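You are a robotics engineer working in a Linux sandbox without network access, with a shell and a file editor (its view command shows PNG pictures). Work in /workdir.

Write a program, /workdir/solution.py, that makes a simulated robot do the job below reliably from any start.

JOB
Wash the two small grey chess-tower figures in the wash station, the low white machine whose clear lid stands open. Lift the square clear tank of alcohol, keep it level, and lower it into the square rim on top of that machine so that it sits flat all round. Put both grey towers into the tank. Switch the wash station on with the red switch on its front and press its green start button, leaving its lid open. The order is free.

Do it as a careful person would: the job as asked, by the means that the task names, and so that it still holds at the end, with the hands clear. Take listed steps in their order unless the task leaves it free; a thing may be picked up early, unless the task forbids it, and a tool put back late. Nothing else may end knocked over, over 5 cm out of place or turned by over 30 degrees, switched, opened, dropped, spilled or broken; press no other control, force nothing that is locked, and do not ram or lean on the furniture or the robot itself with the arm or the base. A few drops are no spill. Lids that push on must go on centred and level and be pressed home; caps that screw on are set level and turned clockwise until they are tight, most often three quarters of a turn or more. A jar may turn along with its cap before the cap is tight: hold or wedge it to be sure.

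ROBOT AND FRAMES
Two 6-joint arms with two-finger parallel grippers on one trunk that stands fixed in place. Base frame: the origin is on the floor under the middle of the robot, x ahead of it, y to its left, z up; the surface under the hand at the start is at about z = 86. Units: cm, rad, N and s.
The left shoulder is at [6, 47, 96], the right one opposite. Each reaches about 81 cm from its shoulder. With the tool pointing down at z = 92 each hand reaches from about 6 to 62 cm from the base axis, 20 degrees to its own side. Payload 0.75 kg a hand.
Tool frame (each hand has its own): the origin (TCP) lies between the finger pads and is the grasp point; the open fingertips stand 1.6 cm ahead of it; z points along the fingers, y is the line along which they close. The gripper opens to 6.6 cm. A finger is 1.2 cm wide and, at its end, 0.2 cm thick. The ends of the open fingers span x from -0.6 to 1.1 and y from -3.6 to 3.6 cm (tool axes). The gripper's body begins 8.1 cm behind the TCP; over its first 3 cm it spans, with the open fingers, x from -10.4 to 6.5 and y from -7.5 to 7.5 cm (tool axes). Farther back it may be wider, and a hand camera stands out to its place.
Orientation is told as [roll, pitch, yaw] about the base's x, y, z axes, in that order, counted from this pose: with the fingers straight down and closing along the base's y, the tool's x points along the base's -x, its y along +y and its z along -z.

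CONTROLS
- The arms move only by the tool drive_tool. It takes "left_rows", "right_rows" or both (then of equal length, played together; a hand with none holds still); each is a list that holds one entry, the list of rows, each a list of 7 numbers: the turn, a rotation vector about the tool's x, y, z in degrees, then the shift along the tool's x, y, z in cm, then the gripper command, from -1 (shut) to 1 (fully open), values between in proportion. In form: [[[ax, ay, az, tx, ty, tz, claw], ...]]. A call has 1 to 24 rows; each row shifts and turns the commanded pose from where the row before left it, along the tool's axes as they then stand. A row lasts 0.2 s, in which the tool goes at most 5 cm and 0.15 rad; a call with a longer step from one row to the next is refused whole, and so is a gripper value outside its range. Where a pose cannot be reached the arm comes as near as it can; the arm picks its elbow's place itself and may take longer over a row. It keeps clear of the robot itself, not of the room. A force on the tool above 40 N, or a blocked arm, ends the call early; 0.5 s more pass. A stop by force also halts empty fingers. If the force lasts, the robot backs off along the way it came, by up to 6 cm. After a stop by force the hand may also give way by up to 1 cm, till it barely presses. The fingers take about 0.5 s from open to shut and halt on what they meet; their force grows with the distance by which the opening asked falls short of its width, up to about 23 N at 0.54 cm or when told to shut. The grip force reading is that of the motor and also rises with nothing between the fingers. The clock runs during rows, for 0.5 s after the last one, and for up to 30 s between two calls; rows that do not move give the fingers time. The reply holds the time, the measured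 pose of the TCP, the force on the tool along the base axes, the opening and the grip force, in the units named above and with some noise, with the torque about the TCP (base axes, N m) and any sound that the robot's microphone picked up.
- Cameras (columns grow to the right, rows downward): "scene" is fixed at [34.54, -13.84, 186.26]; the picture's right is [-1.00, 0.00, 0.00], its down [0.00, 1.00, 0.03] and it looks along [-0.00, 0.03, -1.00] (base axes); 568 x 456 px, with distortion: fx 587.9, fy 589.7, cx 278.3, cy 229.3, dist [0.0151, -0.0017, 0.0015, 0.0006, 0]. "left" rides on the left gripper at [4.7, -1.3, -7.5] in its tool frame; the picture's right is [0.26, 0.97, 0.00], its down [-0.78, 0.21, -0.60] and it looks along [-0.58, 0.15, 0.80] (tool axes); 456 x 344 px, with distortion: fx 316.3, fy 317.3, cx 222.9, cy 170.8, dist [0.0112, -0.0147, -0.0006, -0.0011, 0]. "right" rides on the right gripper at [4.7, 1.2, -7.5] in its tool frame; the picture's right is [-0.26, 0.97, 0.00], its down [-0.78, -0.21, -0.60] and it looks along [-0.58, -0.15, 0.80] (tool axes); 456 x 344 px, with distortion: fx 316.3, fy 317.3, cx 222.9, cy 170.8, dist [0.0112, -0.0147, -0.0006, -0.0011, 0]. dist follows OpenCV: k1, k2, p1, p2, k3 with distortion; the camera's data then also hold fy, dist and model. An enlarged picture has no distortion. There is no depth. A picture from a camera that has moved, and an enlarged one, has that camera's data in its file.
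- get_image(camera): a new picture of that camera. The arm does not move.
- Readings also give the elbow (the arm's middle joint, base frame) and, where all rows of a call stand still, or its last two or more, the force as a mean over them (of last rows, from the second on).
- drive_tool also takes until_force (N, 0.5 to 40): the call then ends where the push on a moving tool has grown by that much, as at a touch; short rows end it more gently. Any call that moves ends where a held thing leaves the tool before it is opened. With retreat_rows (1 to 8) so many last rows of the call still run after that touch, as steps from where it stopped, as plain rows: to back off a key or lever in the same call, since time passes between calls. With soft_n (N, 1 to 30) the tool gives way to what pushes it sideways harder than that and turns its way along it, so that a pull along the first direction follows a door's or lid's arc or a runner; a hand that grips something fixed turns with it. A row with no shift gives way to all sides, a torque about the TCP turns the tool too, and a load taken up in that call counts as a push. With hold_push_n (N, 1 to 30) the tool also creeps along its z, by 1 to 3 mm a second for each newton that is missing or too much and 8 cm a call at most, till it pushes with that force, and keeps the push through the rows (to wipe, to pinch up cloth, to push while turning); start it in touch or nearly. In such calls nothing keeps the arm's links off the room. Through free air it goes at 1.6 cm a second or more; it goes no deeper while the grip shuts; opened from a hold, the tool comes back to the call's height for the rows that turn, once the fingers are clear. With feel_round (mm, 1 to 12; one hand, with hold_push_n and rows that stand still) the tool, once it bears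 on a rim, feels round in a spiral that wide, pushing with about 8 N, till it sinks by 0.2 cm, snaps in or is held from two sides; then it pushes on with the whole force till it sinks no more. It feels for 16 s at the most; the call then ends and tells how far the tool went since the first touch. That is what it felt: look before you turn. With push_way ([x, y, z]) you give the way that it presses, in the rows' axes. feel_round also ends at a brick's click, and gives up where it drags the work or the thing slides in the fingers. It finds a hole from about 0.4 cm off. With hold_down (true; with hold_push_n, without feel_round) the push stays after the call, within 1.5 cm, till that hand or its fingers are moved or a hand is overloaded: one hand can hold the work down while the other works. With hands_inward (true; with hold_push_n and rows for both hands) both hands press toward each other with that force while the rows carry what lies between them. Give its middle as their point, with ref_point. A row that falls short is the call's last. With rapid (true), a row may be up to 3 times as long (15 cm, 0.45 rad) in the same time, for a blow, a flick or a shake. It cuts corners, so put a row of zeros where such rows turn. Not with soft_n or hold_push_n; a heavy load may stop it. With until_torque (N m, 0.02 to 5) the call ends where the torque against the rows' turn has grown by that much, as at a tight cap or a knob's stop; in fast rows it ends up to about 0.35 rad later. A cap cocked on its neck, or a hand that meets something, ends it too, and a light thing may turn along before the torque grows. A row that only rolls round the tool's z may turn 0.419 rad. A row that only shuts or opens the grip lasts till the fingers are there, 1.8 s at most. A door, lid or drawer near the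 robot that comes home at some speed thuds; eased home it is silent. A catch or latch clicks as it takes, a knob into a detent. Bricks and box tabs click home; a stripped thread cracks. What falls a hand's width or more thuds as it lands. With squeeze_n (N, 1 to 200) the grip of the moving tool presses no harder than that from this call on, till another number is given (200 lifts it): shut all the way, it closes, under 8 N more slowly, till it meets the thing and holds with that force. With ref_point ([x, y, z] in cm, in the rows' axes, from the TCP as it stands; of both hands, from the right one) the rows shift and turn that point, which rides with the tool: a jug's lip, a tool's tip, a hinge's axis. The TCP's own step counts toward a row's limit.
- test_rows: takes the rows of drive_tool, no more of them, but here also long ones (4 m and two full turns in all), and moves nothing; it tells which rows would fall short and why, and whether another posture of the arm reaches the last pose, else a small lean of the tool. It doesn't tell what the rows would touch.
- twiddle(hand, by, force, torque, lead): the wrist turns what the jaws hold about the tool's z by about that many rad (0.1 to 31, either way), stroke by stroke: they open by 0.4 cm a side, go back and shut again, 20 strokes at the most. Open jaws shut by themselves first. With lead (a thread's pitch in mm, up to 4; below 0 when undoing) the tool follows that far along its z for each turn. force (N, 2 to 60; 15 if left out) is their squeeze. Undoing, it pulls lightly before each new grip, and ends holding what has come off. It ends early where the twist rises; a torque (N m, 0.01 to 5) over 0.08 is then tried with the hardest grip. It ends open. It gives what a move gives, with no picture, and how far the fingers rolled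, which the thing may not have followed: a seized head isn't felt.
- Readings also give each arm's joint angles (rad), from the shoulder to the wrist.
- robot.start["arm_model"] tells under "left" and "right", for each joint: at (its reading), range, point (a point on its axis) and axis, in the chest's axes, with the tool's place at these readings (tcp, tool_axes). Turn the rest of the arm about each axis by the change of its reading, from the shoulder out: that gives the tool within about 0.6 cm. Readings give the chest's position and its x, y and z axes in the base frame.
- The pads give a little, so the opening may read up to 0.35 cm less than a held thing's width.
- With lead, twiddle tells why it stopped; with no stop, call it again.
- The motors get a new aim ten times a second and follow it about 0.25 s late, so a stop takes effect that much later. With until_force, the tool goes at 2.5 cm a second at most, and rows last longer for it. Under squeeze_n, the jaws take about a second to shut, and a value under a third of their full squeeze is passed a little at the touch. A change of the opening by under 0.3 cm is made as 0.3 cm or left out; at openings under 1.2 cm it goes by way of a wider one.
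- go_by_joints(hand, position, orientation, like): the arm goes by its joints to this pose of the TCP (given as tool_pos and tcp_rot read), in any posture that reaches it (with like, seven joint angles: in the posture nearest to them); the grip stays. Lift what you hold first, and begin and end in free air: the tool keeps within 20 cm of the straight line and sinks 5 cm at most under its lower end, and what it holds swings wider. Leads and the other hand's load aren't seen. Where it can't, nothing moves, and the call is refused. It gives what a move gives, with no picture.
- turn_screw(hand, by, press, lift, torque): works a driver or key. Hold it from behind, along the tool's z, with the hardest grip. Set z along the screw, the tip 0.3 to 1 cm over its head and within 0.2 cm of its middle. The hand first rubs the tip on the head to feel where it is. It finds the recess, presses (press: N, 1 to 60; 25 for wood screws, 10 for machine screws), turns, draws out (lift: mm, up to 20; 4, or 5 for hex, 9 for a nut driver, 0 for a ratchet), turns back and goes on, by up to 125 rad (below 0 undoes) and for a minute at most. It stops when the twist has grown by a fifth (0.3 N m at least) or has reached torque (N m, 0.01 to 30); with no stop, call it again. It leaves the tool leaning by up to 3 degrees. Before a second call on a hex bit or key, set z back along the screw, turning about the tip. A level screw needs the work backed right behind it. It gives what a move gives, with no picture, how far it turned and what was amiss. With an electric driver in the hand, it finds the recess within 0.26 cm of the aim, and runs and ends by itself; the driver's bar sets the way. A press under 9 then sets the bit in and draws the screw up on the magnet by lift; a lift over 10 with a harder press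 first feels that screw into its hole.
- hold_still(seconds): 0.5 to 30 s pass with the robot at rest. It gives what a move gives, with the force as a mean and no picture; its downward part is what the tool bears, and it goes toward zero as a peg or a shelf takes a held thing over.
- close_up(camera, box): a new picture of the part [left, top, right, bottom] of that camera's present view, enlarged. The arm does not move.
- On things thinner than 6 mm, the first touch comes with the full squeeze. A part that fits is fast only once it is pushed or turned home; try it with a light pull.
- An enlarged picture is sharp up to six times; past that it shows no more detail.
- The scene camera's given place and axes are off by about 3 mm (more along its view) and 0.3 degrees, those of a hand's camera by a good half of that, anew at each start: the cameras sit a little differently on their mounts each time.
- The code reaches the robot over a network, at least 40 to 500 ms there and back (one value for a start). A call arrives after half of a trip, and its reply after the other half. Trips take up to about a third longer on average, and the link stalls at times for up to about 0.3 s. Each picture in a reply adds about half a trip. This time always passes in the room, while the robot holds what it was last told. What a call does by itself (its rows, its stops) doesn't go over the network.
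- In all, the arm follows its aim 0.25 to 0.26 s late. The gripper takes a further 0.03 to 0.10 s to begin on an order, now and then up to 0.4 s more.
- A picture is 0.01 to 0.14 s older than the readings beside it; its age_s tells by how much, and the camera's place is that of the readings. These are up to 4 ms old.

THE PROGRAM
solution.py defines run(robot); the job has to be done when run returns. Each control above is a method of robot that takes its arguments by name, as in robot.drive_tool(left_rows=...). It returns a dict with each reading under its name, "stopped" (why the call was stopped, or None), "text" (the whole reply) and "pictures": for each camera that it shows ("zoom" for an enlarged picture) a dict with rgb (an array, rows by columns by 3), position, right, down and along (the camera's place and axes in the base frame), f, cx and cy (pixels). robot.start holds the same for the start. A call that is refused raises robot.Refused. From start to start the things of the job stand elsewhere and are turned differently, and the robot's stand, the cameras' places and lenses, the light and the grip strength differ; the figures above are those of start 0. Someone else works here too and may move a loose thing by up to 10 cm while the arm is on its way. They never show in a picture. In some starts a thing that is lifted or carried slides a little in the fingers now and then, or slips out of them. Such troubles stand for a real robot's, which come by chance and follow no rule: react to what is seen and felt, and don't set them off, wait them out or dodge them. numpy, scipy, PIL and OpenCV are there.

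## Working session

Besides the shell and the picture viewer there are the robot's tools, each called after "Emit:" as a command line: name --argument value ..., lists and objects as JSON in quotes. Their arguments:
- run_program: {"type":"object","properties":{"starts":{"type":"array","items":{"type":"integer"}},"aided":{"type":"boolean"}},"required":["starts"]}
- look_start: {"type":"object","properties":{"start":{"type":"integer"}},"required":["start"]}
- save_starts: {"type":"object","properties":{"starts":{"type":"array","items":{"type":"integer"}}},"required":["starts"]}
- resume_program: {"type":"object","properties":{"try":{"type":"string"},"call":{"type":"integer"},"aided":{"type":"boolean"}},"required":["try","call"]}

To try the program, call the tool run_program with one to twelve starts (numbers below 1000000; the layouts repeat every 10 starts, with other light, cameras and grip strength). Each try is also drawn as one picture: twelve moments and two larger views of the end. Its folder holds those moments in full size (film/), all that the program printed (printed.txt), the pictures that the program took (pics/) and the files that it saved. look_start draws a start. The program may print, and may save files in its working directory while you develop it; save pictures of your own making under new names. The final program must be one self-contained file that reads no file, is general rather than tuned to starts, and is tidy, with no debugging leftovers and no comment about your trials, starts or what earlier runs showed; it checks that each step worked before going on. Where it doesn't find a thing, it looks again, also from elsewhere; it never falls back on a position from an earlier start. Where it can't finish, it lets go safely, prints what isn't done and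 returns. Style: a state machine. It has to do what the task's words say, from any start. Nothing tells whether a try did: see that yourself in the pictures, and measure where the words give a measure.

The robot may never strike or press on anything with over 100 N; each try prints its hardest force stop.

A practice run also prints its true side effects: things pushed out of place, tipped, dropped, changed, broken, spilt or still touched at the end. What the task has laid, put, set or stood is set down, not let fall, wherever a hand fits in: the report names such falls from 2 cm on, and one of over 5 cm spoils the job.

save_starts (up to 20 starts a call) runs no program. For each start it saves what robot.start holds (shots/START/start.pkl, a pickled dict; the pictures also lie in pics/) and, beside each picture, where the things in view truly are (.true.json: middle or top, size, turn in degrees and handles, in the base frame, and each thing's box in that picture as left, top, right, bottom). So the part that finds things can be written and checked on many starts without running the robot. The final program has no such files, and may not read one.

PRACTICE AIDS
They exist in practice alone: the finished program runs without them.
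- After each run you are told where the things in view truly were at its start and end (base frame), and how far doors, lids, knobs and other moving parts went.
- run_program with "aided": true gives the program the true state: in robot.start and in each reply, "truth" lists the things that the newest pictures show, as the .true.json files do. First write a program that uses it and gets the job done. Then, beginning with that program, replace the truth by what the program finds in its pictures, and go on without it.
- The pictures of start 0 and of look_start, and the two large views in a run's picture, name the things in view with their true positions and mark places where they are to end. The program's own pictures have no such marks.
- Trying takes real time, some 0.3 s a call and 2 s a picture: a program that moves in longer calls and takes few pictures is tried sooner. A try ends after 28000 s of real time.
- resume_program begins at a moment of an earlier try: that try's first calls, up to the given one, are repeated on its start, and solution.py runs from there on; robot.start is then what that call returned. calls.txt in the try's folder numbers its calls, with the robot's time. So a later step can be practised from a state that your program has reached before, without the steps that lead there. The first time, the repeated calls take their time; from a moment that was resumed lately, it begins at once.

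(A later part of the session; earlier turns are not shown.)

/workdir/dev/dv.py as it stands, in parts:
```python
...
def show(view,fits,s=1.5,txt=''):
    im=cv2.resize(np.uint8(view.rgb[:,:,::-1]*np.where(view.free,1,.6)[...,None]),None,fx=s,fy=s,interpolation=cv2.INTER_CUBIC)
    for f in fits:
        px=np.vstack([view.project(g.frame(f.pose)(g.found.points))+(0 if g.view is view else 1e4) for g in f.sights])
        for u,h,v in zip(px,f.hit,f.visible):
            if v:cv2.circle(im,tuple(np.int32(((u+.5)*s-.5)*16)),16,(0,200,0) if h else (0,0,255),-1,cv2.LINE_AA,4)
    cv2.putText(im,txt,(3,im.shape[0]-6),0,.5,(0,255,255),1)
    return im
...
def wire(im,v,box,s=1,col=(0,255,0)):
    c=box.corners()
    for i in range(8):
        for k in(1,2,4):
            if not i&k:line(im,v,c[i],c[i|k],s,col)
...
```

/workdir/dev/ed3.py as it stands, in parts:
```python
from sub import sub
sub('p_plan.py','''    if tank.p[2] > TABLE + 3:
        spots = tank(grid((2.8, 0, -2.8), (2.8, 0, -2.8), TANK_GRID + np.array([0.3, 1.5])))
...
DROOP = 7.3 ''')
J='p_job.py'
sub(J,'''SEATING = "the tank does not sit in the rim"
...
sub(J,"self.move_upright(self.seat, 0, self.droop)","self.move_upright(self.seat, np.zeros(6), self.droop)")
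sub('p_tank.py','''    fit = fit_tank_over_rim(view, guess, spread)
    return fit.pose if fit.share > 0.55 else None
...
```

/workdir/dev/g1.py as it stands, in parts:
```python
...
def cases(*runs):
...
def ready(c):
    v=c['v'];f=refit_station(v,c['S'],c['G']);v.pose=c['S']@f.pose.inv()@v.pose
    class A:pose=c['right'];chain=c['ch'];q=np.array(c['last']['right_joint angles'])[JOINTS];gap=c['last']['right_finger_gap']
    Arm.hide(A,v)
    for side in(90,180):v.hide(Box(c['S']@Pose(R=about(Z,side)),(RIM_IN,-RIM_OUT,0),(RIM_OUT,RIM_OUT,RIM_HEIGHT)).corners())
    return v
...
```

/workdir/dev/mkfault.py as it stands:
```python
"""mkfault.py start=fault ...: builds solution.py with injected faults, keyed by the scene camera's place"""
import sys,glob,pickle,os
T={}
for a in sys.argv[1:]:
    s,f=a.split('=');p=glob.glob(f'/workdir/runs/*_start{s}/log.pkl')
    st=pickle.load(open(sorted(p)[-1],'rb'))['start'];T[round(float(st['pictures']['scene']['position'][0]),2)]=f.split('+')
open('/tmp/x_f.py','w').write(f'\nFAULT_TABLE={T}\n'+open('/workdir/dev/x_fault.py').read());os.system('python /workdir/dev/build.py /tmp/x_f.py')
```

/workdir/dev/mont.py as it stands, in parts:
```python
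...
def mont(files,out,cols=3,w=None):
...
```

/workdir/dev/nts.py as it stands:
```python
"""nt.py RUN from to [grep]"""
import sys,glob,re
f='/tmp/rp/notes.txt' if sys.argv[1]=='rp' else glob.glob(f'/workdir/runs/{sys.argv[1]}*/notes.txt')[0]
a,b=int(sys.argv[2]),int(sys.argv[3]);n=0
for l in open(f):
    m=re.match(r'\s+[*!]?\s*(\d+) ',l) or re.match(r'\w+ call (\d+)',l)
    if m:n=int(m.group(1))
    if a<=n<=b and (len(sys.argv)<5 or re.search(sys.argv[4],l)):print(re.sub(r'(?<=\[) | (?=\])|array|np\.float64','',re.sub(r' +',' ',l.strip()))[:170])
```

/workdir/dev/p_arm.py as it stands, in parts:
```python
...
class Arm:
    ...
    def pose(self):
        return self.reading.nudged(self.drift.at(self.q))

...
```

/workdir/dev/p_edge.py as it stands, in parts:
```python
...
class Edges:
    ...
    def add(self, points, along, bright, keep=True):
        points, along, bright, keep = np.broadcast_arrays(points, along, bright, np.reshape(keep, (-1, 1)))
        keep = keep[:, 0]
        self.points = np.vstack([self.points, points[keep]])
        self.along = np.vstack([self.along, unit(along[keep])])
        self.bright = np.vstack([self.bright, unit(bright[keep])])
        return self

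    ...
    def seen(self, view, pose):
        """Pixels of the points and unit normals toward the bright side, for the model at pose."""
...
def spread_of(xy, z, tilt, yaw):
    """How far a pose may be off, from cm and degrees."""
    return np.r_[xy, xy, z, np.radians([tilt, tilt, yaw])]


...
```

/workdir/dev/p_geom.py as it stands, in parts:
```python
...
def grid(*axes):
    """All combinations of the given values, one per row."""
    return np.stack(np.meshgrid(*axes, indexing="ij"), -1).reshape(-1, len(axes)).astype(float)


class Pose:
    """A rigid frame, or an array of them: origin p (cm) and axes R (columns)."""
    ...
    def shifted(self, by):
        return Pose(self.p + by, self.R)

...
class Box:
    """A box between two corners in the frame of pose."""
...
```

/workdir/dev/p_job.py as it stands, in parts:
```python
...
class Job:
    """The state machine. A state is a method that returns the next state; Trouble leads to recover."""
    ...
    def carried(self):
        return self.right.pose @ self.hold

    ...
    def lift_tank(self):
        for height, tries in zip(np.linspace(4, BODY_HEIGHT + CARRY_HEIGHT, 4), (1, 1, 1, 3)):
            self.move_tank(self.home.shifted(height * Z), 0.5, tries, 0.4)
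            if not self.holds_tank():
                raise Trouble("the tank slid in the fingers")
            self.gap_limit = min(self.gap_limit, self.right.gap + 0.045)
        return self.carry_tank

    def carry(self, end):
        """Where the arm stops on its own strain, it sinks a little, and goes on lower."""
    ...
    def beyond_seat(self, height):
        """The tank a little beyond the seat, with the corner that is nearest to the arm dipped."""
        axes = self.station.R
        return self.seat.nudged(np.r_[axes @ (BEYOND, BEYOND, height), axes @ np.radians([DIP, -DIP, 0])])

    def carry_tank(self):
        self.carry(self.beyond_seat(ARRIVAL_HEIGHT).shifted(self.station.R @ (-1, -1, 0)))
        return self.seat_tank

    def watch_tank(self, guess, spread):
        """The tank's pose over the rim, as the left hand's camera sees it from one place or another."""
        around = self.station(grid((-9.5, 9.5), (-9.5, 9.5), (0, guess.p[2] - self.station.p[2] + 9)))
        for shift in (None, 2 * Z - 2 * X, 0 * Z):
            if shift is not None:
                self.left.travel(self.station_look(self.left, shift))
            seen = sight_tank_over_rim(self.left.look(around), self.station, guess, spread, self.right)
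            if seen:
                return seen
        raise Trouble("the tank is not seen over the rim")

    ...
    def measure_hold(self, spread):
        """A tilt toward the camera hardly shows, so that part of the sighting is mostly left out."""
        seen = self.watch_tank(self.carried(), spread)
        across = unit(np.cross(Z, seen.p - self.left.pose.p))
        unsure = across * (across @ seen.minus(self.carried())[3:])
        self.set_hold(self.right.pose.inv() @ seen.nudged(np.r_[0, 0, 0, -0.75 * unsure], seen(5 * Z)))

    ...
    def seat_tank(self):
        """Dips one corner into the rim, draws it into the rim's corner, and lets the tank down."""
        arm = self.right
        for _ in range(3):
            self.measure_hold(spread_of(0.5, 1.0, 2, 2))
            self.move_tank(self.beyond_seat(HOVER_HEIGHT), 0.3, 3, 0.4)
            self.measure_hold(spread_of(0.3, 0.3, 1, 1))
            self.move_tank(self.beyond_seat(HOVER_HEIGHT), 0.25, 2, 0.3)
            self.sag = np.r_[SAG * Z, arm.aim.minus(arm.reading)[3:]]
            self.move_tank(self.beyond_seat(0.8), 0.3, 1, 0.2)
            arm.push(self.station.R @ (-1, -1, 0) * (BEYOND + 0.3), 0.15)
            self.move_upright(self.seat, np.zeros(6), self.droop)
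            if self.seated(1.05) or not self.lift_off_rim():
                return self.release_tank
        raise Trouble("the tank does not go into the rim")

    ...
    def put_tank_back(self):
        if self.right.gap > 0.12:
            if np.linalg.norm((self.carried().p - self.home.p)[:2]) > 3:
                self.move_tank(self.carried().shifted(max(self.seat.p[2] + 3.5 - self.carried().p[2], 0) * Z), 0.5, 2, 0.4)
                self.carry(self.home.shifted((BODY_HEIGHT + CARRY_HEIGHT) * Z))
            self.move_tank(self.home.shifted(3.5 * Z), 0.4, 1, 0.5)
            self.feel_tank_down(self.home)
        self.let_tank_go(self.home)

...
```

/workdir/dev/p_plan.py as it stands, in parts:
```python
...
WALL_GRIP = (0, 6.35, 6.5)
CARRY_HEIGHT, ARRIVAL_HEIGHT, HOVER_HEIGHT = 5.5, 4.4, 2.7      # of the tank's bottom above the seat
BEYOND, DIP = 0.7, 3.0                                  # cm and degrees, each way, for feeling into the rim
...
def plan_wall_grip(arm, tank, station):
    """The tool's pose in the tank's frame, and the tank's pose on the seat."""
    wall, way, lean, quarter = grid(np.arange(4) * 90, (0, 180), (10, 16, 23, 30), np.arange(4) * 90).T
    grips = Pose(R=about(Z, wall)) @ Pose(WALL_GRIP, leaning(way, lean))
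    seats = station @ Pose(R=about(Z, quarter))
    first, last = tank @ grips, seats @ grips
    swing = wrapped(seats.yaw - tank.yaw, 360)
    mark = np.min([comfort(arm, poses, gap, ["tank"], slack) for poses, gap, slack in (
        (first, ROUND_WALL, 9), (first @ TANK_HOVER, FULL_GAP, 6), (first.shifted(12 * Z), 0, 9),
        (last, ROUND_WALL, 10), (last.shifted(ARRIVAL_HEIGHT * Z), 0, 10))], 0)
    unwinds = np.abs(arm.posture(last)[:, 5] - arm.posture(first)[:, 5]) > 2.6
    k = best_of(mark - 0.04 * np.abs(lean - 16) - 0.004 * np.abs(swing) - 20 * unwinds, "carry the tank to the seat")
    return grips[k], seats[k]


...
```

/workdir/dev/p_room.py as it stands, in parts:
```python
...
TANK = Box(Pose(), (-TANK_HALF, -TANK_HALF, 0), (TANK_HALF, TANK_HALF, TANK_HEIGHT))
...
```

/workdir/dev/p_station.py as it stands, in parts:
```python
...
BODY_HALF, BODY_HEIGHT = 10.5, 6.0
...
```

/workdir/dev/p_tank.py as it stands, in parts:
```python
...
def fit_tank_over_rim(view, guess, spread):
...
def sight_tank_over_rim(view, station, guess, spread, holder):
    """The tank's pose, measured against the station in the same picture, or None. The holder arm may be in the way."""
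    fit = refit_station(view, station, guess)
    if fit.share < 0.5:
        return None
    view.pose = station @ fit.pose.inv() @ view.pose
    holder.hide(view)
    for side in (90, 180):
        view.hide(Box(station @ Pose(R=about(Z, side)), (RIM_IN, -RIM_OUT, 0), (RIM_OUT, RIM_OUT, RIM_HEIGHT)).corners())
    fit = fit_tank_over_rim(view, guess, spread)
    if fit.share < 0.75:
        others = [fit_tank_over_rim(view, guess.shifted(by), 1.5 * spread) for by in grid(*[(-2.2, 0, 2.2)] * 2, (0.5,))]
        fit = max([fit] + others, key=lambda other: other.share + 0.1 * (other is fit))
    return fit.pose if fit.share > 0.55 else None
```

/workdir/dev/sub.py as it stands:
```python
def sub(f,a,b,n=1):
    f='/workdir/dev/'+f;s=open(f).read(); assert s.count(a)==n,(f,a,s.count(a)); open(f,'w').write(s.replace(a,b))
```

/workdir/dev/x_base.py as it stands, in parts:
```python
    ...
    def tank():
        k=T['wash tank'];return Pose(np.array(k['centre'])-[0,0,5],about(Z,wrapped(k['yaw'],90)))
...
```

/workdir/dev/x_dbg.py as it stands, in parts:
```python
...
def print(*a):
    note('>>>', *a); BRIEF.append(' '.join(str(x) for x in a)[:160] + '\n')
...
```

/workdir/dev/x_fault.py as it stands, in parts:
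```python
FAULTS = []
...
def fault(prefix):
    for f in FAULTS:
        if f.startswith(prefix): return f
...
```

View /workdir/dev/m.png

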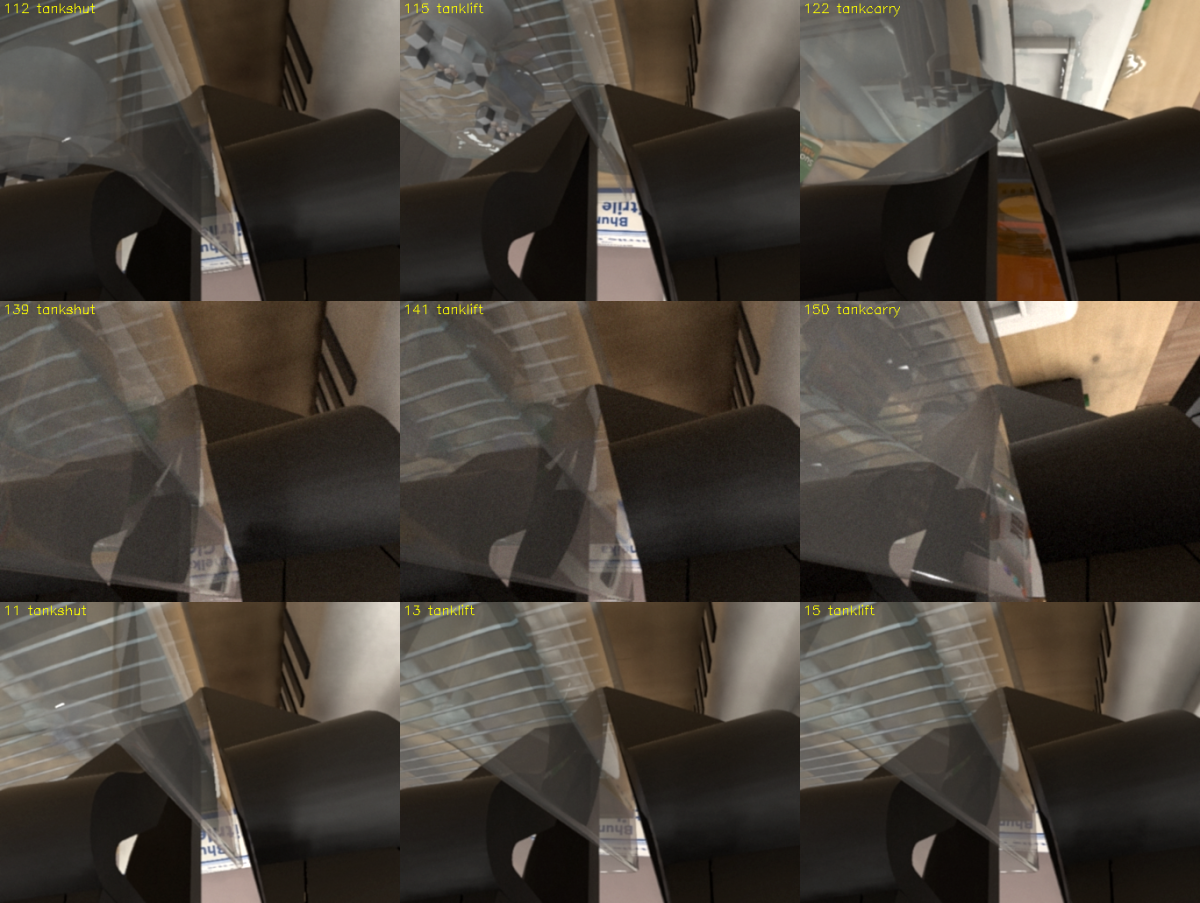

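```bash
cd /workdir/dev; python - <<'E'
from sub import sub
J='p_job.py'
sub('p_plan.py',"CARRY_HEIGHT, ARRIVAL_HEIGHT, HOVER_HEIGHT = 5.5, 4.4, 2.7      # of the tank's bottom above the seat",
"CARRY_HEIGHT, HOVER_HEIGHT = 6.5, 2.7                   # of the tank's bottom above the seat")
sub('p_plan.py',"(first.shifted(12 * Z), 0, 9),","(first.shifted(13 * Z), 0, 9),")
sub('p_plan.py',"last.shifted(ARRIVAL_HEIGHT * Z)","last.shifted(4.4 * Z)")
sub(J,'''    def carry_tank(self):
        self.carry(self.beyond_seat(ARRIVAL_HEIGHT).shifted(self.station.R @ (-1, -1, 0)))
''','''    def carry_tank(self):
        """To just short of the seat, high enough to clear the rim even if the tank has slid in the fingers."""
        self.carry(self.beyond_seat(CARRY_HEIGHT - 0.3).shifted(self.station.R @ (-2.7, -2.7, 0)))
''')
sub(J,"self.measure_hold(spread_of(0.5, 1.0, 2, 2))","self.measure_hold(spread_of(0.5, 1.2, 2, 2))")
sub(J,"self.station.p[2] + 9)))","self.station.p[2] + 9)))")
sub('p_tank.py','''        others = [fit_tank_over_rim(view, guess.shifted(by), 1.5 * spread) for by in grid(*[(-2.2, 0, 2.2)] * 2, (0.5,))]
''','''        shifts = [*grid((-2.2, 0, 2.2), (-2.2, 0, 2.2), (0.5,)), -2.5 * Z]
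        others = [fit_tank_over_rim(view, guess.shifted(by), 1.5 * spread) for by in shifts]
''')
sub(J,"np.linspace(4, BODY_HEIGHT + CARRY_HEIGHT, 4)","np.linspace(4, BODY_HEIGHT + CARRY_HEIGHT, 4)")
sub(J,"self.seat.p[2] + 3.5 - self.carried().p[2]","self.seat.p[2] + 3.5 - self.carried().p[2]")
open('x_fault.py','a').write('''
_pw = Job.pinch_wall
def pinch_wall(s, tank):
    f = fault('shallow')
    if not f: return _pw(s, tank)
    FAULTS.remove(f); print('injected', f); _pw(s, tank.shifted(float(f[7:]) * Z))
Job.pinch_wall = pinch_wall
''')
sub('x_fault.py',"    FAULTS.remove(f); print('injected', f); _pw(s, tank.shifted(float(f[7:]) * Z))","    FAULTS.remove(f); print('injected', f); d = float(f[7:]); _pw(s, tank.shifted(d * Z))")
E
python mkfault.py 16=shallow2.6 25=shallow2.2 18=none 9=shallow2.9
```

```text
1891 lines
```

Emit:
run_program --starts '[16,25,18,9]' --aided true

```text
start 16: the program ran to its end; ended at 327 s after 165 calls; force stops 0; side effects: none; picture: runs/022_start16/film.png
truly, at the start (base frame, cm): wash tank middle [52.0, -34.0, 91.0], turned 180.0 degrees; wash station tank seat top [56.0, -13.0, 92.0], turned -90.0 degrees; sticky tower figure middle [42.4, 5.2, 88.6], turned 39.0 degrees; washed tower figure middle [56.3, 3.9, 88.6], turned 32.0 degrees; wash station power switch middle [44.4, -4.6, 89.1], slid to 0.0 (shut 0.0, open 1.4); wash station start button middle [44.8, -20.9, 89.1], slid to -0.0 (shut 0.0, open 0.3); uv chamber lid middle [54.9, 25.0, 101.7], turned to -0.0 degrees (shut 0.0, open 92.0); model car body middle [41.0, 70.0, 88.0], turned -90.0 degrees; resin printer power switch middle [44.1, -47.1, 89.1], slid to 0.0 (shut 0.0, open 1.4); wash station middle [56.0, -13.0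, 89.6], turned -90.0 degrees; uv chamber middle [55.0, 25.0, 96.0], turned -90.0 degrees; model car body middle [52.0, 70.0, 88.0], turned -90.0 degrees; resin printer lid middle [55.9, -55.5, 108.3], turned to -0.0 degrees (shut 0.0, open 92.0)
truly, at the end (base frame, cm): wash tank middle [55.8, -13.2, 97.0], turned -90.0 degrees; sticky tower figure middle [55.9, -10.3, 97.2], turned 14.0 degrees; washed tower figure middle [55.9, -15.6, 97.2], turned 53.0 degrees; wash station power switch middle [44.4, -6.0, 89.1], slid to 1.4 (shut 0.0, open 1.4); wash station start button middle [44.8, -20.9, 89.1], slid to -0.0 (shut 0.0, open 0.3); resin printer power switch middle [44.1, -47.1, 89.1], slid to 0.0 (shut 0.0, open 1.4); uv chamber lid middle [54.9, 25.0, 101.7], turned to -0.0 degrees (shut 0.0, open 92.0); resin printer lid middle [55.9, -55.5, 108.3], turned to -0.0 degrees (shut 0.0, open 92.0); uv chamber turntable middle [54.0, 25.0, 92.5], turned to -0.0 degrees (shut 0.0, open 360.0); uv chamber middle [55.0, 25.0, 96.0], turned -90.0 degrees
truly, parts that move: wash station power switch slides from 0 (shut) to 14 (open) mm: 0 at the start, 0 to 14 on the way, 14 at the end; wash station start button slides from 0 (shut) to 3 (open) mm: -0 at the start, -0 to 3 on the way, -0 at the end; uv chamber lid turns from 0 (shut) to 92 (open) degrees: -0 at the start, -0 to -0 on the way, -0 at the end; resin printer power switch slides from 0 (shut) to 14 (open) mm: 0 at the start, 0 to 0 on the way, 0 at the end; resin printer lid turns from 0 (shut) to 92 (open) degrees: -0 at the start, -0 to -0 on the way, -0 at the end; wash station lid turns from 0 (shut) to 92 (open) degrees: 92 at the start, 92 to 92 on the way, 92 at the end; uv chamber start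 button slides from 0 (shut) to 3 (open) mm: -0 at the start, -0 to -0 on the way, -0 at the end; resin bench middle chest top drawer slides from 0 (shut) to 400 (open) mm: 0 at the start, 0 to 0 on the way, 0 at the end
faults ['shallow2.6']
injected shallow2.6
The job is done.
t 326.6 calls 165 pics 53 cpu 60

start 25: the program ran to its end; ended at 445 s after 210 calls; force stops 0; side effects: none; picture: runs/022_start25/film.png
truly, at the start (base frame, cm): wash tank middle [42.0, -29.0, 91.0], turned -180.0 degrees; wash station tank seat top [46.0, -8.0, 92.0], turned -90.0 degrees; sticky tower figure middle [32.1, 10.8, 88.6], turned 142.0 degrees; washed tower figure middle [50.3, 10.4, 88.6], turned -18.0 degrees; wash station power switch middle [34.4, 0.4, 89.1], slid to 0.0 (shut 0.0, open 1.4); wash station start button middle [34.8, -15.9, 89.1], slid to -0.0 (shut 0.0, open 0.3); uv chamber start button middle [34.1, 21.6, 89.1], slid to -0.0 (shut 0.0, open 0.3); uv chamber lid middle [44.8, 30.0, 101.7], turned to -0.0 degrees (shut 0.0, open 92.0); wash station middle [46.0, -8.0, 89.6], turned -90.0 degrees; resin printer power switch middle [34.1, -42.1, 89.1], slid to 0.0 (shut 0.0, open 1.4); resin printer lid middle [45.9, -50.5, 108.3], turned to -0.0 degrees (shut 0.0, open 92.0); uv chamber middle [45.0, 30.0, 96.0], turned -90.0 degrees; wash station lid middle [63.8, -8.0, 102.9], turned to 92.0 degrees (shut 0.0, open 92.0); uv chamber power switch middle [33.6, 38.9, 89.1], slid to 0.0 (shut 0.0, open 1.4); resin printer middle [46.0, -55.0, 101.0], turned -90.0 degrees
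truly, at the end (base frame, cm): wash tank middle [45.7, -7.8, 97.0], turned -92.0 degrees; sticky tower figure middle [44.4, -4.3, 97.2], turned 44.0 degrees; washed tower figure middle [44.3, -11.0, 97.2], turned -23.0 degrees; wash station power switch middle [34.5, -0.2, 89.1], slid to 1.4 (shut 0.0, open 1.4); wash station start button middle [34.5, -15.1, 89.1], slid to -0.0 (shut 0.0, open 0.3); uv chamber power switch middle [33.6, 38.9, 89.1], slid to 0.0 (shut 0.0, open 1.4); resin printer power switch middle [34.1, -42.1, 89.1], slid to 0.0 (shut 0.0, open 1.4); uv chamber lid middle [44.8, 30.0, 101.7], turned to -0.0 degrees (shut 0.0, open 92.0); resin printer lid middle [45.9, -50.5, 108.3], turned to -0.0 degrees (shut 0.0, open 92.0); uv chamber start button middle [34.1, 21.6, 89.1], slid to -0.0 (shut 0.0, open 0.3); uv chamber middle [45.0, 30.0, 96.0], turned -90.0 degrees; resin printer middle [46.0, -55.0, 101.0], turned -90.0 degrees; resin printer print button middle [34.6, -67.4, 89.1], slid to -0.0 (shut 0.0, open 0.3)
truly, parts that move: wash station power switch slides from 0 (shut) to 14 (open) mm: 0 at the start, 0 to 14 on the way, 14 at the end; wash station start button slides from 0 (shut) to 3 (open) mm: -0 at the start, -0 to 3 on the way, -0 at the end; uv chamber start button slides from 0 (shut) to 3 (open) mm: -0 at the start, -0 to -0 on the way, -0 at the end; uv chamber lid turns from 0 (shut) to 92 (open) degrees: -0 at the start, -0 to -0 on the way, -0 at the end; resin printer power switch slides from 0 (shut) to 14 (open) mm: 0 at the start, 0 to 0 on the way, 0 at the end; resin printer lid turns from 0 (shut) to 92 (open) degrees: -0 at the start, -0 to -0 on the way, -0 at the end; wash station lid turns from 0 (shut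) to 92 (open) degrees: 92 at the start, 92 to 92 on the way, 92 at the end; uv chamber power switch slides from 0 (shut) to 14 (open) mm: 0 at the start, 0 to 0 on the way, 0 at the end
faults ['shallow2.2']
fetch_tower: the tower is not where it was
injected shallow2.2
lift_tank: the tank slid in the fingers
! 157 seat_tank stopped in row 4 (right hand): the arm was blocked; the commanded pose is now the measured one ['stopped in row 4 (right hand): the arm was blocked; the c
The job is done.
t 444.9 calls 210 pics 67 cpu 87

start 18: the program ran to its end; ended at 437 s after 216 calls; force stops 2, the hardest at 40 N; side effects: none; picture: runs/022_start18/film.png
truly, at the start (base frame, cm): wash tank middle [42.0, -29.0, 91.0], turned 180.0 degrees; wash station tank seat top [46.0, -8.0, 92.0], turned -90.0 degrees; sticky tower figure middle [28.2, 15.0, 88.6], turned 74.0 degrees; washed tower figure middle [56.3, 11.5, 88.6], turned 119.0 degrees; wash station power switch middle [34.4, 0.4, 89.1], slid to 0.0 (shut 0.0, open 1.4); wash station start button middle [34.8, -15.9, 89.1], slid to -0.0 (shut 0.0, open 0.3); uv chamber lid middle [44.9, 30.0, 101.7], turned to -0.0 degrees (shut 0.0, open 92.0); uv chamber power switch middle [33.7, 38.9, 89.1], slid to 0.0 (shut 0.0, open 1.4); wash station middle [46.0, -8.0, 89.6], turned -90.0 degrees; resin printer power switch middle [34.1, -42.1, 89.1], slid to 0.0 (shut 0.0, open 1.4); uv chamber middle [45.0, 30.0, 96.0], turned -90.0 degrees; resin printer lid middle [45.9, -50.5, 108.3], turned to -0.0 degrees (shut 0.0, open 92.0); uv chamber start button middle [34.1, 21.6, 89.1], slid to -0.0 (shut 0.0, open 0.3); wash station lid middle [63.8, -8.0, 102.9], turned to 92.0 degrees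 (shut 0.0, open 92.0); model car body middle [31.0, 75.0, 88.0], turned -90.0 degrees; model car body middle [42.0, 75.0, 88.0], turned -90.0 degrees
truly, at the end (base frame, cm): wash tank middle [45.8, -8.0, 97.0], turned -91.0 degrees; sticky tower figure middle [44.5, -4.0, 97.2], turned 3.0 degrees; washed tower figure middle [45.4, -9.5, 97.2], turned 121.0 degrees; wash station power switch middle [34.4, -0.8, 89.1], slid to 1.4 (shut 0.0, open 1.4); wash station start button middle [34.7, -15.7, 89.1], slid to -0.0 (shut 0.0, open 0.3); resin printer power switch middle [34.1, -42.1, 89.1], slid to 0.0 (shut 0.0, open 1.4); uv chamber lid middle [44.9, 30.0, 101.7], turned to -0.0 degrees (shut 0.0, open 92.0); resin printer lid middle [45.9, -50.5, 108.3], turned to -0.0 degrees (shut 0.0, open 92.0); uv chamber start button middle [34.1, 21.6, 89.1], slid to -0.0 (shut 0.0, open 0.3); uv chamber middle [45.0, 30.0, 96.0], turned -90.0 degrees; resin printer middle [46.0, -55.0, 101.0], turned -90.0 degrees; resin printer print button middle [34.6, -67.4, 89.1], slid to -0.0 (shut 0.0, open 0.3); wash station middle [46.0, -7.9, 89.6], turned -91.0 degrees
truly, parts that move: wash station power switch slides from 0 (shut) to 14 (open) mm: 0 at the start, 0 to 14 on the way, 14 at the end; wash station start button slides from 0 (shut) to 3 (open) mm: -0 at the start, -0 to 2.9 on the way, -0 at the end; uv chamber lid turns from 0 (shut) to 92 (open) degrees: -0 at the start, -0 to -0 on the way, -0 at the end; uv chamber power switch slides from 0 (shut) to 14 (open) mm: 0 at the start, 0 to 0 on the way, 0 at the end; resin printer power switch slides from 0 (shut) to 14 (open) mm: 0 at the start, 0 to 0 on the way, 0 at the end; resin printer lid turns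 from 0 (shut) to 92 (open) degrees: -0 at the start, -0 to -0 on the way, -0 at the end; uv chamber start button slides from 0 (shut) to 3 (open) mm: -0 at the start, -0 to -0 on the way, -0 at the end; wash station lid turns from 0 (shut) to 92 (open) degrees: 92 at the start, 92 to 92 on the way, 92 at the end
faults ['none']
fetch_tower: the tower is not where it was
! 154 seat_tank stopped in row 9 (right hand): the force on the tool passed its limit at 40 N (the readings are from after the stop); the commanded pose is now the measur
release_tank: the tank sits on the rim's edge
! 173 regrip_tank stopped in row 19 (right hand): the force on the tool passed its limit at 40 N (the readings are from after the stop); the commanded pose is now the mea
The job is done.
t 436.4 calls 216 pics 69 cpu 121

start 9: the program ran to its end; ended at 338 s after 196 calls; force stops 3, the hardest at 40 N; side effects: none; picture: runs/022_start9/film.png
truly, at the start (base frame, cm): wash tank middle [47.0, -34.0, 91.0], turned 180.0 degrees; wash station tank seat top [51.0, -13.0, 92.0], turned -90.0 degrees; sticky tower figure middle [44.7, 10.4, 88.6], turned 75.0 degrees; washed tower figure middle [51.5, 2.5, 88.6], turned -69.0 degrees; wash station power switch middle [39.4, -4.6, 89.1], slid to 0.0 (shut 0.0, open 1.4); wash station start button middle [39.8, -20.9, 89.1], slid to -0.0 (shut 0.0, open 0.3); uv chamber power switch middle [38.7, 33.9, 89.1], slid to 0.0 (shut 0.0, open 1.4); uv chamber lid middle [49.9, 25.0, 101.7], turned to -0.0 degrees (shut 0.0, open 92.0); model car body middle [36.0, 70.0, 88.0], turned -90.0 degrees; wash station middle [51.0, -13.0, 89.6], turned -90.0 degrees; resin printer power switch middle [39.1, -47.1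, 89.1], slid to 0.0 (shut 0.0, open 1.4); uv chamber middle [50.0, 25.0, 96.0], turned -90.0 degrees; model car body middle [47.0, 70.0, 88.0], turned -90.0 degrees; resin printer lid middle [50.9, -55.5, 108.3], turned to -0.0 degrees (shut 0.0, open 92.0); uv chamber start button middle [39.1, 16.6, 89.1], slid to -0.0 (shut 0.0, open 0.3); wash station lid middle [68.8, -13.0, 102.9], turned to 92.0 degrees (shut 0.0, open 92.0)
truly, at the end (base frame, cm): wash tank middle [50.8, -13.2, 97.0], turned -90.0 degrees; sticky tower figure middle [50.9, -15.9, 97.2], turned 39.0 degrees; washed tower figure middle [51.0, -10.5, 97.2], turned -118.0 degrees; wash station power switch middle [39.4, -6.0, 89.1], slid to 1.4 (shut 0.0, open 1.4); wash station start button middle [39.8, -20.9, 89.1], slid to -0.0 (shut 0.0, open 0.3); uv chamber power switch middle [38.7, 33.9, 89.1], slid to 0.0 (shut 0.0, open 1.4); resin printer power switch middle [39.1, -47.1, 89.1], slid to 0.0 (shut 0.0, open 1.4); uv chamber lid middle [49.9, 25.0, 101.7], turned to -0.0 degrees (shut 0.0, open 92.0); uv chamber start button middle [39.1, 16.6, 89.1], slid to -0.0 (shut 0.0, open 0.3); resin printer lid middle [50.9, -55.5, 108.3], turned to -0.0 degrees (shut 0.0, open 92.0); uv chamber middle [50.0, 25.0, 96.0], turned -90.0 degrees; model car body middle [36.0, 70.0, 88.0], turned -90.0 degrees; resin printer middle [51.0, -60.0, 101.0], turned -90.0 degrees
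truly, parts that move: wash station power switch slides from 0 (shut) to 14 (open) mm: 0 at the start, 0 to 14 on the way, 14 at the end; wash station start button slides from 0 (shut) to 3 (open) mm: -0 at the start, -0 to 3 on the way, -0 at the end; uv chamber power switch slides from 0 (shut) to 14 (open) mm: 0 at the start, 0 to 0 on the way, 0 at the end; uv chamber lid turns from 0 (shut) to 92 (open) degrees: -0 at the start, -0 to -0 on the way, -0 at the end; resin printer power switch slides from 0 (shut) to 14 (open) mm: 0 at the start, 0 to 0 on the way, 0 at the end; resin printer lid turns from 0 (shut) to 92 (open) degrees: -0 at the start, -0 to -0 on the way, -0 at the end; uv chamber start button slides from 0 (shut) to 3 (open) mm: -0 at the start, -0 to -0 on the way, -0 at the end; wash station lid turns from 0 (shut) to 92 (open) degrees: 92 at the start, 92 to 92 on the way, 92 at the end
faults ['shallow2.9']
injected shallow2.9
! 127 seat_tank stopped in row 5 (right hand): the force on the tool passed its limit at 40 N (the readings are from after the stop); the commanded pose is now the measur
! 133 seat_tank stopped in row 18 (right hand): the force on the tool passed its limit at 40 N (the readings are from after the stop); the commanded pose is now the measu
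release_tank: the tank sits on the rim's edge
! 151 regrip_tank stopped in row 18 (right hand): the force on the tool passed its limit at 40 N (the readings are from after the stop); the commanded pose is now the mea
The job is done.
t 338.3 calls 196 pics 56 cpu 64
```

```bash
cd /workdir/dev; cat > st.sh <<'E'
#!/bin/bash
# st.sh RUN [n]: the seating part of the notes
f=$(ls -d /workdir/runs/$1*)/notes.txt
a=$(grep -m1 '^carry_tank' $f | awk '{print $3}')
python /workdir/dev/nts.py $1 $a $((a+${2:-22})) | grep -v 'refit_station\|fit_station\|tower figure' | sed 's/the force on the tool.*//; s/ clear.*//; s/fit_tank_over_rim \([^ ]*\) at [^]]*]/fit \1/; s/ middle .*//' | awk '/ fit /{c++; if(c>1)next} !/ fit /{c=0} {print}' | cut -c1-140
E
chmod +x st.sh; ./st.sh 022_start18 24; echo; ./st.sh 022_start25 20
```

```text
124 r reach True at [42.33 -22.52 105.02] miss [0.03 -0.15 0.02] lag [-0.3 0.6 -2.5] F [2.6, 1.0, -20.7] gap 0.39 slack 13
carry_tank call 124 t 244.1
seat_tank call 126 t 252.8
* 127 wash tank ([43.7, -11.0, 103.7], 4, -91.0, None)
127 fit 0.82/76 moved [-0.65 0.11 3.05] [-0.4 -3.8 6.]
tank over seat [-2.7 -2.53 9.74] [1.7 -6.7 6.4]
* 128 wash tank ([43.7, -11.0, 103.7], 5, -91.0, None)
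131 r reach True at [41.18 -7.29 98.92] miss [-0.06 0.14 -0.78] lag [-0.5 -0.5 0.4] F [-10.2, -17.8, 20.8] gap 0.34 slack 11
* 132 wash tank ([47.3, -8.2, 98.1], 7, -97.0, None)
132 fit 0.47/98 moved [0.33 -0.63 0.9] [-0. -1.5 -1.2]
tank over seat [1.54 -0.53 1.09] [1.6 0.5 -0.4]
* 133 wash tank ([47.4, -8.2, 98.1], 7, -97.0, None)
135 r reach False at [40.64 -6.6 99.33] miss [-0.64 0.34 0.95] lag [1.3 -1.7 -1.9] F [2.7, -13.6, -5.0] gap 0.31 slack 12
136 r reach False at [40.38 -6.2 99.6] miss [-0.38 -0.06 -1.22] lag [1.7 -1.6 -0.7] F [14.3, -3.6, 7.5] gap 0.42 slack 12
137 r push True at [39.34 -6.48 99.39] lag [1.6 -0.9 -0.9] F [22.4, 8.7, 2.3] gap 0.34 slack 14
138 r push True at [39.55 -6.49 99.44] lag [1.8 -0.9 1.6] F [-3.8, -16.9, 9.6] gap 0.31 slack 11
* 139 wash tank ([45.5, -7.9, 98.5], 10, -100.0, None)
* 139 wash station tank seat (None, None, -91.0, None)
* 139 wash station power switch ([34.4, 0.6, 89.1], None, 0, 0.0)
* 139 wash station start button ([34.7, -15.7, 89.1], None, 0, -0.0)
* 139 wash station ([46.0, -7.9, 89.6], 0, -91.0, None)
* 139 wash station lid ([63.8, -8.1, 102.9], None, 0, 92.0)
* 139 wash station cord ([75.4, -13.8, 87.8], None, 0, None)
139 fit 0.59/92 moved [-0.17 -0.9 1.44] [-4.1 -0.7 -4.3]
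tank over seat [-0.17 -0.9 1.44] [-4.1 -0.7 -4.3]
seated False
141 r push True at [38.74 -6.28 99.99] lag [1. -0.7 -3.3] F [24.1, 12.7, -6.2] gap 0.31 slack 12
* 142 wash tank ([44.8, -7.6, 99.3], 13, -100.0, None)
142 fit 0.51/96 moved [-1.1 0.49 0.03] [2.7 3.7 -4.3]
143 l travel at [24.8 11.15 107.19] lag [0.1 -0.1 -1.4] F [1.3, -0.1, -9.9] gap 6.58 slack 15
* 144 wash tank ([44.6, -7.6, 99.5], 12, -100.0, None)
144 fit 0.67/101 moved [-0.27 -1.57 0.02] [-9.6 3.1 -6.4]
tank over seat [-0.71 -0.79 2.85] [-12.5 -9.1 -7.9]
* 145 wash tank ([44.5, -7.6, 99.6], 12, -100.0, None)
148 r reach True at [40.4 -6.94 100.12] miss [0.05 -0.1 -0.28] lag [-0.2 -0.3 -2.6] F [-10.1, -11.7, -12.5] gap 0.39 slack 14

135 r reach True at [42.8 -22.96 104.78] miss [-0.17 -0.18 0.06] lag [-0.2 0.3 -2.5] F [3.2, 2.7, -20.4] gap 0.38 slack 12
carry_tank call 135 t 292.7
seat_tank call 137 t 301.7
* 138 wash tank ([43.5, -11.4, 103.7], 5, -90.0, None)
138 fit 0.80/95 moved [-0.57 -0.27 2.91] [0.1 -0.8 6.5]
tank over seat [-2.9 -2.93 9.57] [2.6 -4. 6.7]
* 139 wash tank ([43.5, -11.4, 103.8], 5, -90.0, None)
142 r reach True at [41.2 -6.74 98.58] miss [-0.22 0.11 -0.72] lag [-0.2 -0.7 0.3] F [-5.6, -11.8, 21.7] gap 0.32 slack 12
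* 143 wash tank ([47.4, -8.3, 98.1], 8, -98.0, None)
* 143 wash station start button ([34.9, -15.9, 89.1], None, 0, -0.0)
143 fit 0.59/96 moved [-0.52 -0.53 1.06] [-1.5 -0.1 -1.2]
tank over seat [1.85 -0.62 1.01] [0.5 -2.5 -3.3]
* 144 wash tank ([47.5, -8.3, 98.1], 8, -98.0, None)
146 r reach False at [40.71 -6.61 98.67] miss [-0.81 0.54 1.52] lag [1.9 -2. -2.9] F [15.6, -3.4, -12.8] gap 0.38 slack 12
147 r reach False at [40.5 -6.6 98.62] miss [-0.61 0.54 -0.32] lag [2.5 -2.5 -2.5] F [24.3, 0.4, -3.1] gap 0.41 slack 13
148 r push True at [39.01 -6.71 98.72] lag [2. -1.6 -2.4] F [26.2, 9.6, -5.3] gap 0.27 slack 14
149 r push True at [39.32 -6.63 98.86] lag [2.3 -1.6 1.] F [-0.1, -21.6, 8.2] gap 0.3 slack 11
* 150 wash tank ([45.6, -7.5, 98.1], 7, -92.0, None)
* 150 wash station start button ([34.8, -15.9, 89.1], None, 0, -0.0)
150 fit 0.97/60 moved [-0.25 0.01 0.94] [-3.6 1. -0.7]
tank over seat [-0.25 0.01 0.94] [-3.6 1. -0.7]
seated False
152 r push True at [38.9 -6.68 98.82] lag [1.9 -1.6 -4.3] F [32.4, 16.0, -10.7] gap 0.35 slack 13
* 153 wash tank ([45.3, -7.5, 98.4], 9, -92.0, None)
153 fit 0.90/60 moved [-0.15 0. -0.06] [-3.1 0.5 -3.]
tank over seat [-0.37 0.24 1.32] [-2.2 -2.4 -0.1]
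```

```bash
cd /workdir/dev; cat > i4.py <<'E'
from g1 import *
ims=[];seen=set()
for c in cases(*sys.argv[1:]):
    run=c['name'].split(':')[0]
    if run in seen:continue
    seen.add(run)
    v=ready(c);f=fit_tank_over_rim(v,c['G'],c['spread'])
    im=show(v,[f],1.3,'%s %.2f %s'%(c['name'],f.share,(f.pose(5*Z)-c['mid']).round(1)))
    T=Pose(c['mid']-c['G'].R@(5*Z),c['G'].R);wire(im,v,Box(T,TANK.low,TANK.high),1.3,(255,128,0))
    ims.append(im)
mont(ims,'/workdir/dev/m.png',2,590)
E
python i4.py 022
```

```text
(no output)
```

View /workdir/dev/m.png

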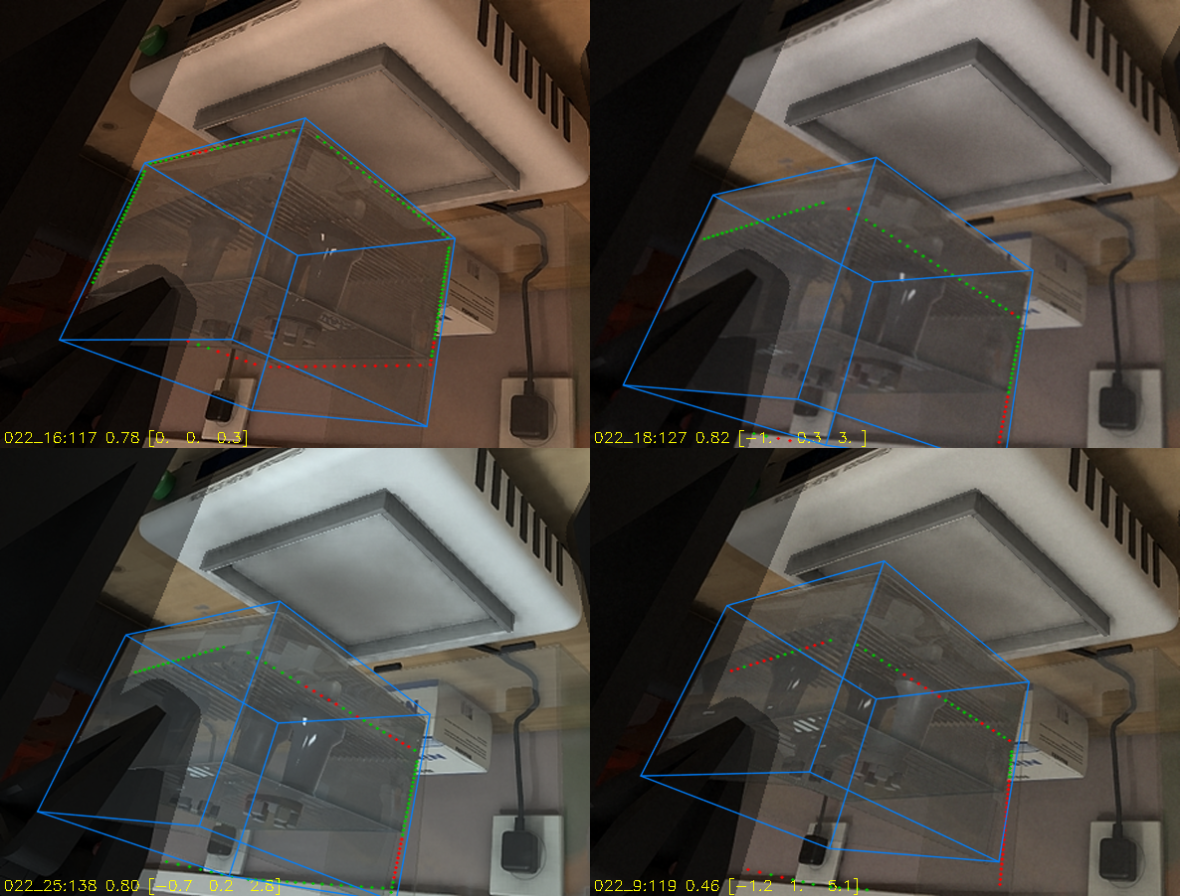

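```bash
cd /workdir/dev
cat > i5.py <<'E'
from g1 import *
from multiprocessing import Pool
def one(run):
  out=[]
  for k,c in enumerate(cases(run)):
    if k>1:break
    v=ready(c);sp=spread_of(.5,1,2,2);row=[]
    for up in (0,2.6)[:k+1][-1:]:
        G=c['G'].shifted(up*Z)
        for dz in(0,-2.5):
            f=fit_tank_over_rim(v,G.shifted(dz*Z),sp);e=f.pose(5*Z)-c['mid']
            row.append('%.2f/%3d dz%4.1f d%.1f'%(f.share,f.hit.sum(),e[2],np.linalg.norm(e[:2])))
    out.append('%-11s h%.1f prior%4.1f  '%(c['name'],c['mid'][2]-97,(G(5*Z)-c['mid'])[2])+' | '.join(row))
  return out
runs=[d.split('/')[-1] for p in sys.argv[1:] for d in sorted(glob.glob(f'/workdir/runs/{p}*'))]
with Pool(2) as P:R=P.map(one,runs)
for k in(0,1):
  for r in R:print(r[k])
  print()
E
OMP_NUM_THREADS=1 OPENBLAS_NUM_THREADS=1 python i5.py 017 018 019 021_start13
```

```text
017_0:113   h4.7 prior 0.2  0.74/ 87 dz 0.0 d0.2 | 0.74/ 87 dz 0.0 d0.2
017_1:90    h4.6 prior 0.1  0.59/ 70 dz 0.3 d0.1 | 0.56/ 67 dz 0.3 d0.1
017_6:117   h5.1 prior 0.2  0.70/ 83 dz 0.2 d0.1 | 0.77/ 92 dz-0.1 d0.1
018_2:117   h3.9 prior 0.4  0.76/ 99 dz-0.1 d0.1 | 0.75/ 98 dz-0.1 d0.1
018_4:81    h4.8 prior 0.3  0.74/ 90 dz 0.1 d0.0 | 0.79/ 95 dz 0.1 d0.1
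018_5:110   h4.9 prior-0.1  0.74/ 87 dz 0.3 d0.2 | 0.74/ 87 dz 0.3 d0.2
018_7:90    h3.4 prior 1.5  0.85/108 dz 0.1 d0.1 | 0.87/111 dz 0.0 d0.0
018_8:107   h4.7 prior-0.1  0.81/ 96 dz 0.1 d0.0 | 0.81/ 96 dz 0.1 d0.0
018_9:125   h5.1 prior-0.2  0.74/ 87 dz 0.1 d0.0 | 0.78/ 92 dz 0.0 d0.1
019_13:86   h4.7 prior-0.1  0.67/ 77 dz 0.2 d0.0 | 0.68/ 78 dz 0.1 d0.0
019_14:96   h4.7 prior 0.2  0.74/ 89 dz-0.0 d0.1 | 0.74/ 89 dz-0.0 d0.1
019_16:102  h5.3 prior 0.1  0.72/ 86 dz 0.2 d0.0 | 0.73/ 88 dz-0.0 d0.1
019_18:111  h4.5 prior 0.0  0.68/ 79 dz 0.4 d0.1 | 0.67/ 78 dz 0.4 d0.1
019_20:107  h4.0 prior 0.8  0.68/ 81 dz 0.4 d0.1 | 0.65/ 79 dz 0.2 d0.1
019_21:98   h4.6 prior 0.2  0.73/ 87 dz 0.0 d0.3 | 0.73/ 87 dz 0.0 d0.3
019_25:112  h5.0 prior-0.1  0.77/ 92 dz-0.1 d0.1 | 0.80/ 95 dz-0.0 d0.1
019_27:89   h4.9 prior-0.0  0.66/ 78 dz 0.2 d0.1 | 0.66/ 79 dz 0.2 d0.1
021_13:128  h1.9 prior 2.6  0.93/117 dz 0.2 d0.0 | 0.93/118 dz 0.2 d0.0

017_0:116   h2.7 prior 2.7  0.56/ 49 dz 2.9 d0.2 | 0.62/ 73 dz-0.0 d0.2
017_1:93    h2.2 prior 2.9  0.66/ 59 dz 2.9 d0.2 | 0.74/ 87 dz 0.1 d0.1
017_6:120   h2.3 prior 2.8  0.68/ 60 dz 2.8 d0.2 | 0.82/ 97 dz-0.0 d0.3
018_2:120   h2.7 prior 2.7  0.83/ 90 dz 2.9 d0.2 | 0.82/108 dz-0.0 d0.2
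018_4:84    h2.4 prior 2.8  0.66/ 60 dz 2.9 d0.3 | 0.82/ 98 dz 0.0 d0.2
018_5:113   h2.2 prior 3.0  0.86/ 71 dz 3.0 d0.2 | 0.89/102 dz 0.1 d0.1
018_7:93    h2.5 prior 2.7  0.75/ 73 dz 2.8 d0.2 | 0.83/104 dz 0.1 d0.1
018_8:110   h2.4 prior 2.8  0.83/ 96 dz-0.1 d0.3 | 0.84/ 98 dz-0.0 d0.3
018_9:129   h2.6 prior 2.8  0.76/ 63 dz 2.7 d0.3 | 0.89/102 dz 0.0 d0.2
019_13:89   h2.4 prior 2.8  0.79/ 60 dz 3.0 d0.3 | 0.81/ 92 dz-0.0 d0.2
019_14:99   h2.6 prior 2.6  0.83/ 99 dz 0.0 d0.1 | 0.83/ 99 dz 0.0 d0.1
019_16:105  h2.6 prior 2.7  0.79/ 69 dz 2.8 d0.3 | 0.89/104 dz-0.1 d0.3
019_18:114  h2.4 prior 2.9  0.55/ 57 dz 2.9 d0.2 | 0.71/ 82 dz 0.0 d0.1
019_20:110  h2.3 prior 2.9  0.62/ 58 dz 2.8 d0.3 | 0.77/ 92 dz-0.2 d0.2
019_21:101  h2.6 prior 2.6  0.71/ 60 dz 2.9 d0.2 | 0.76/ 88 dz 0.0 d0.1
019_25:115  h2.6 prior 2.6  0.84/ 70 dz 2.9 d0.5 | 0.92/105 dz-0.0 d0.2
019_27:92   h2.4 prior 2.8  0.62/ 54 dz 2.9 d0.1 | 0.81/ 95 dz-0.0 d0.2
021_13:131  h2.3 prior 2.8  0.84/ 80 dz 3.1 d0.2 | 0.89/ 96 dz 0.0 d0.2
```

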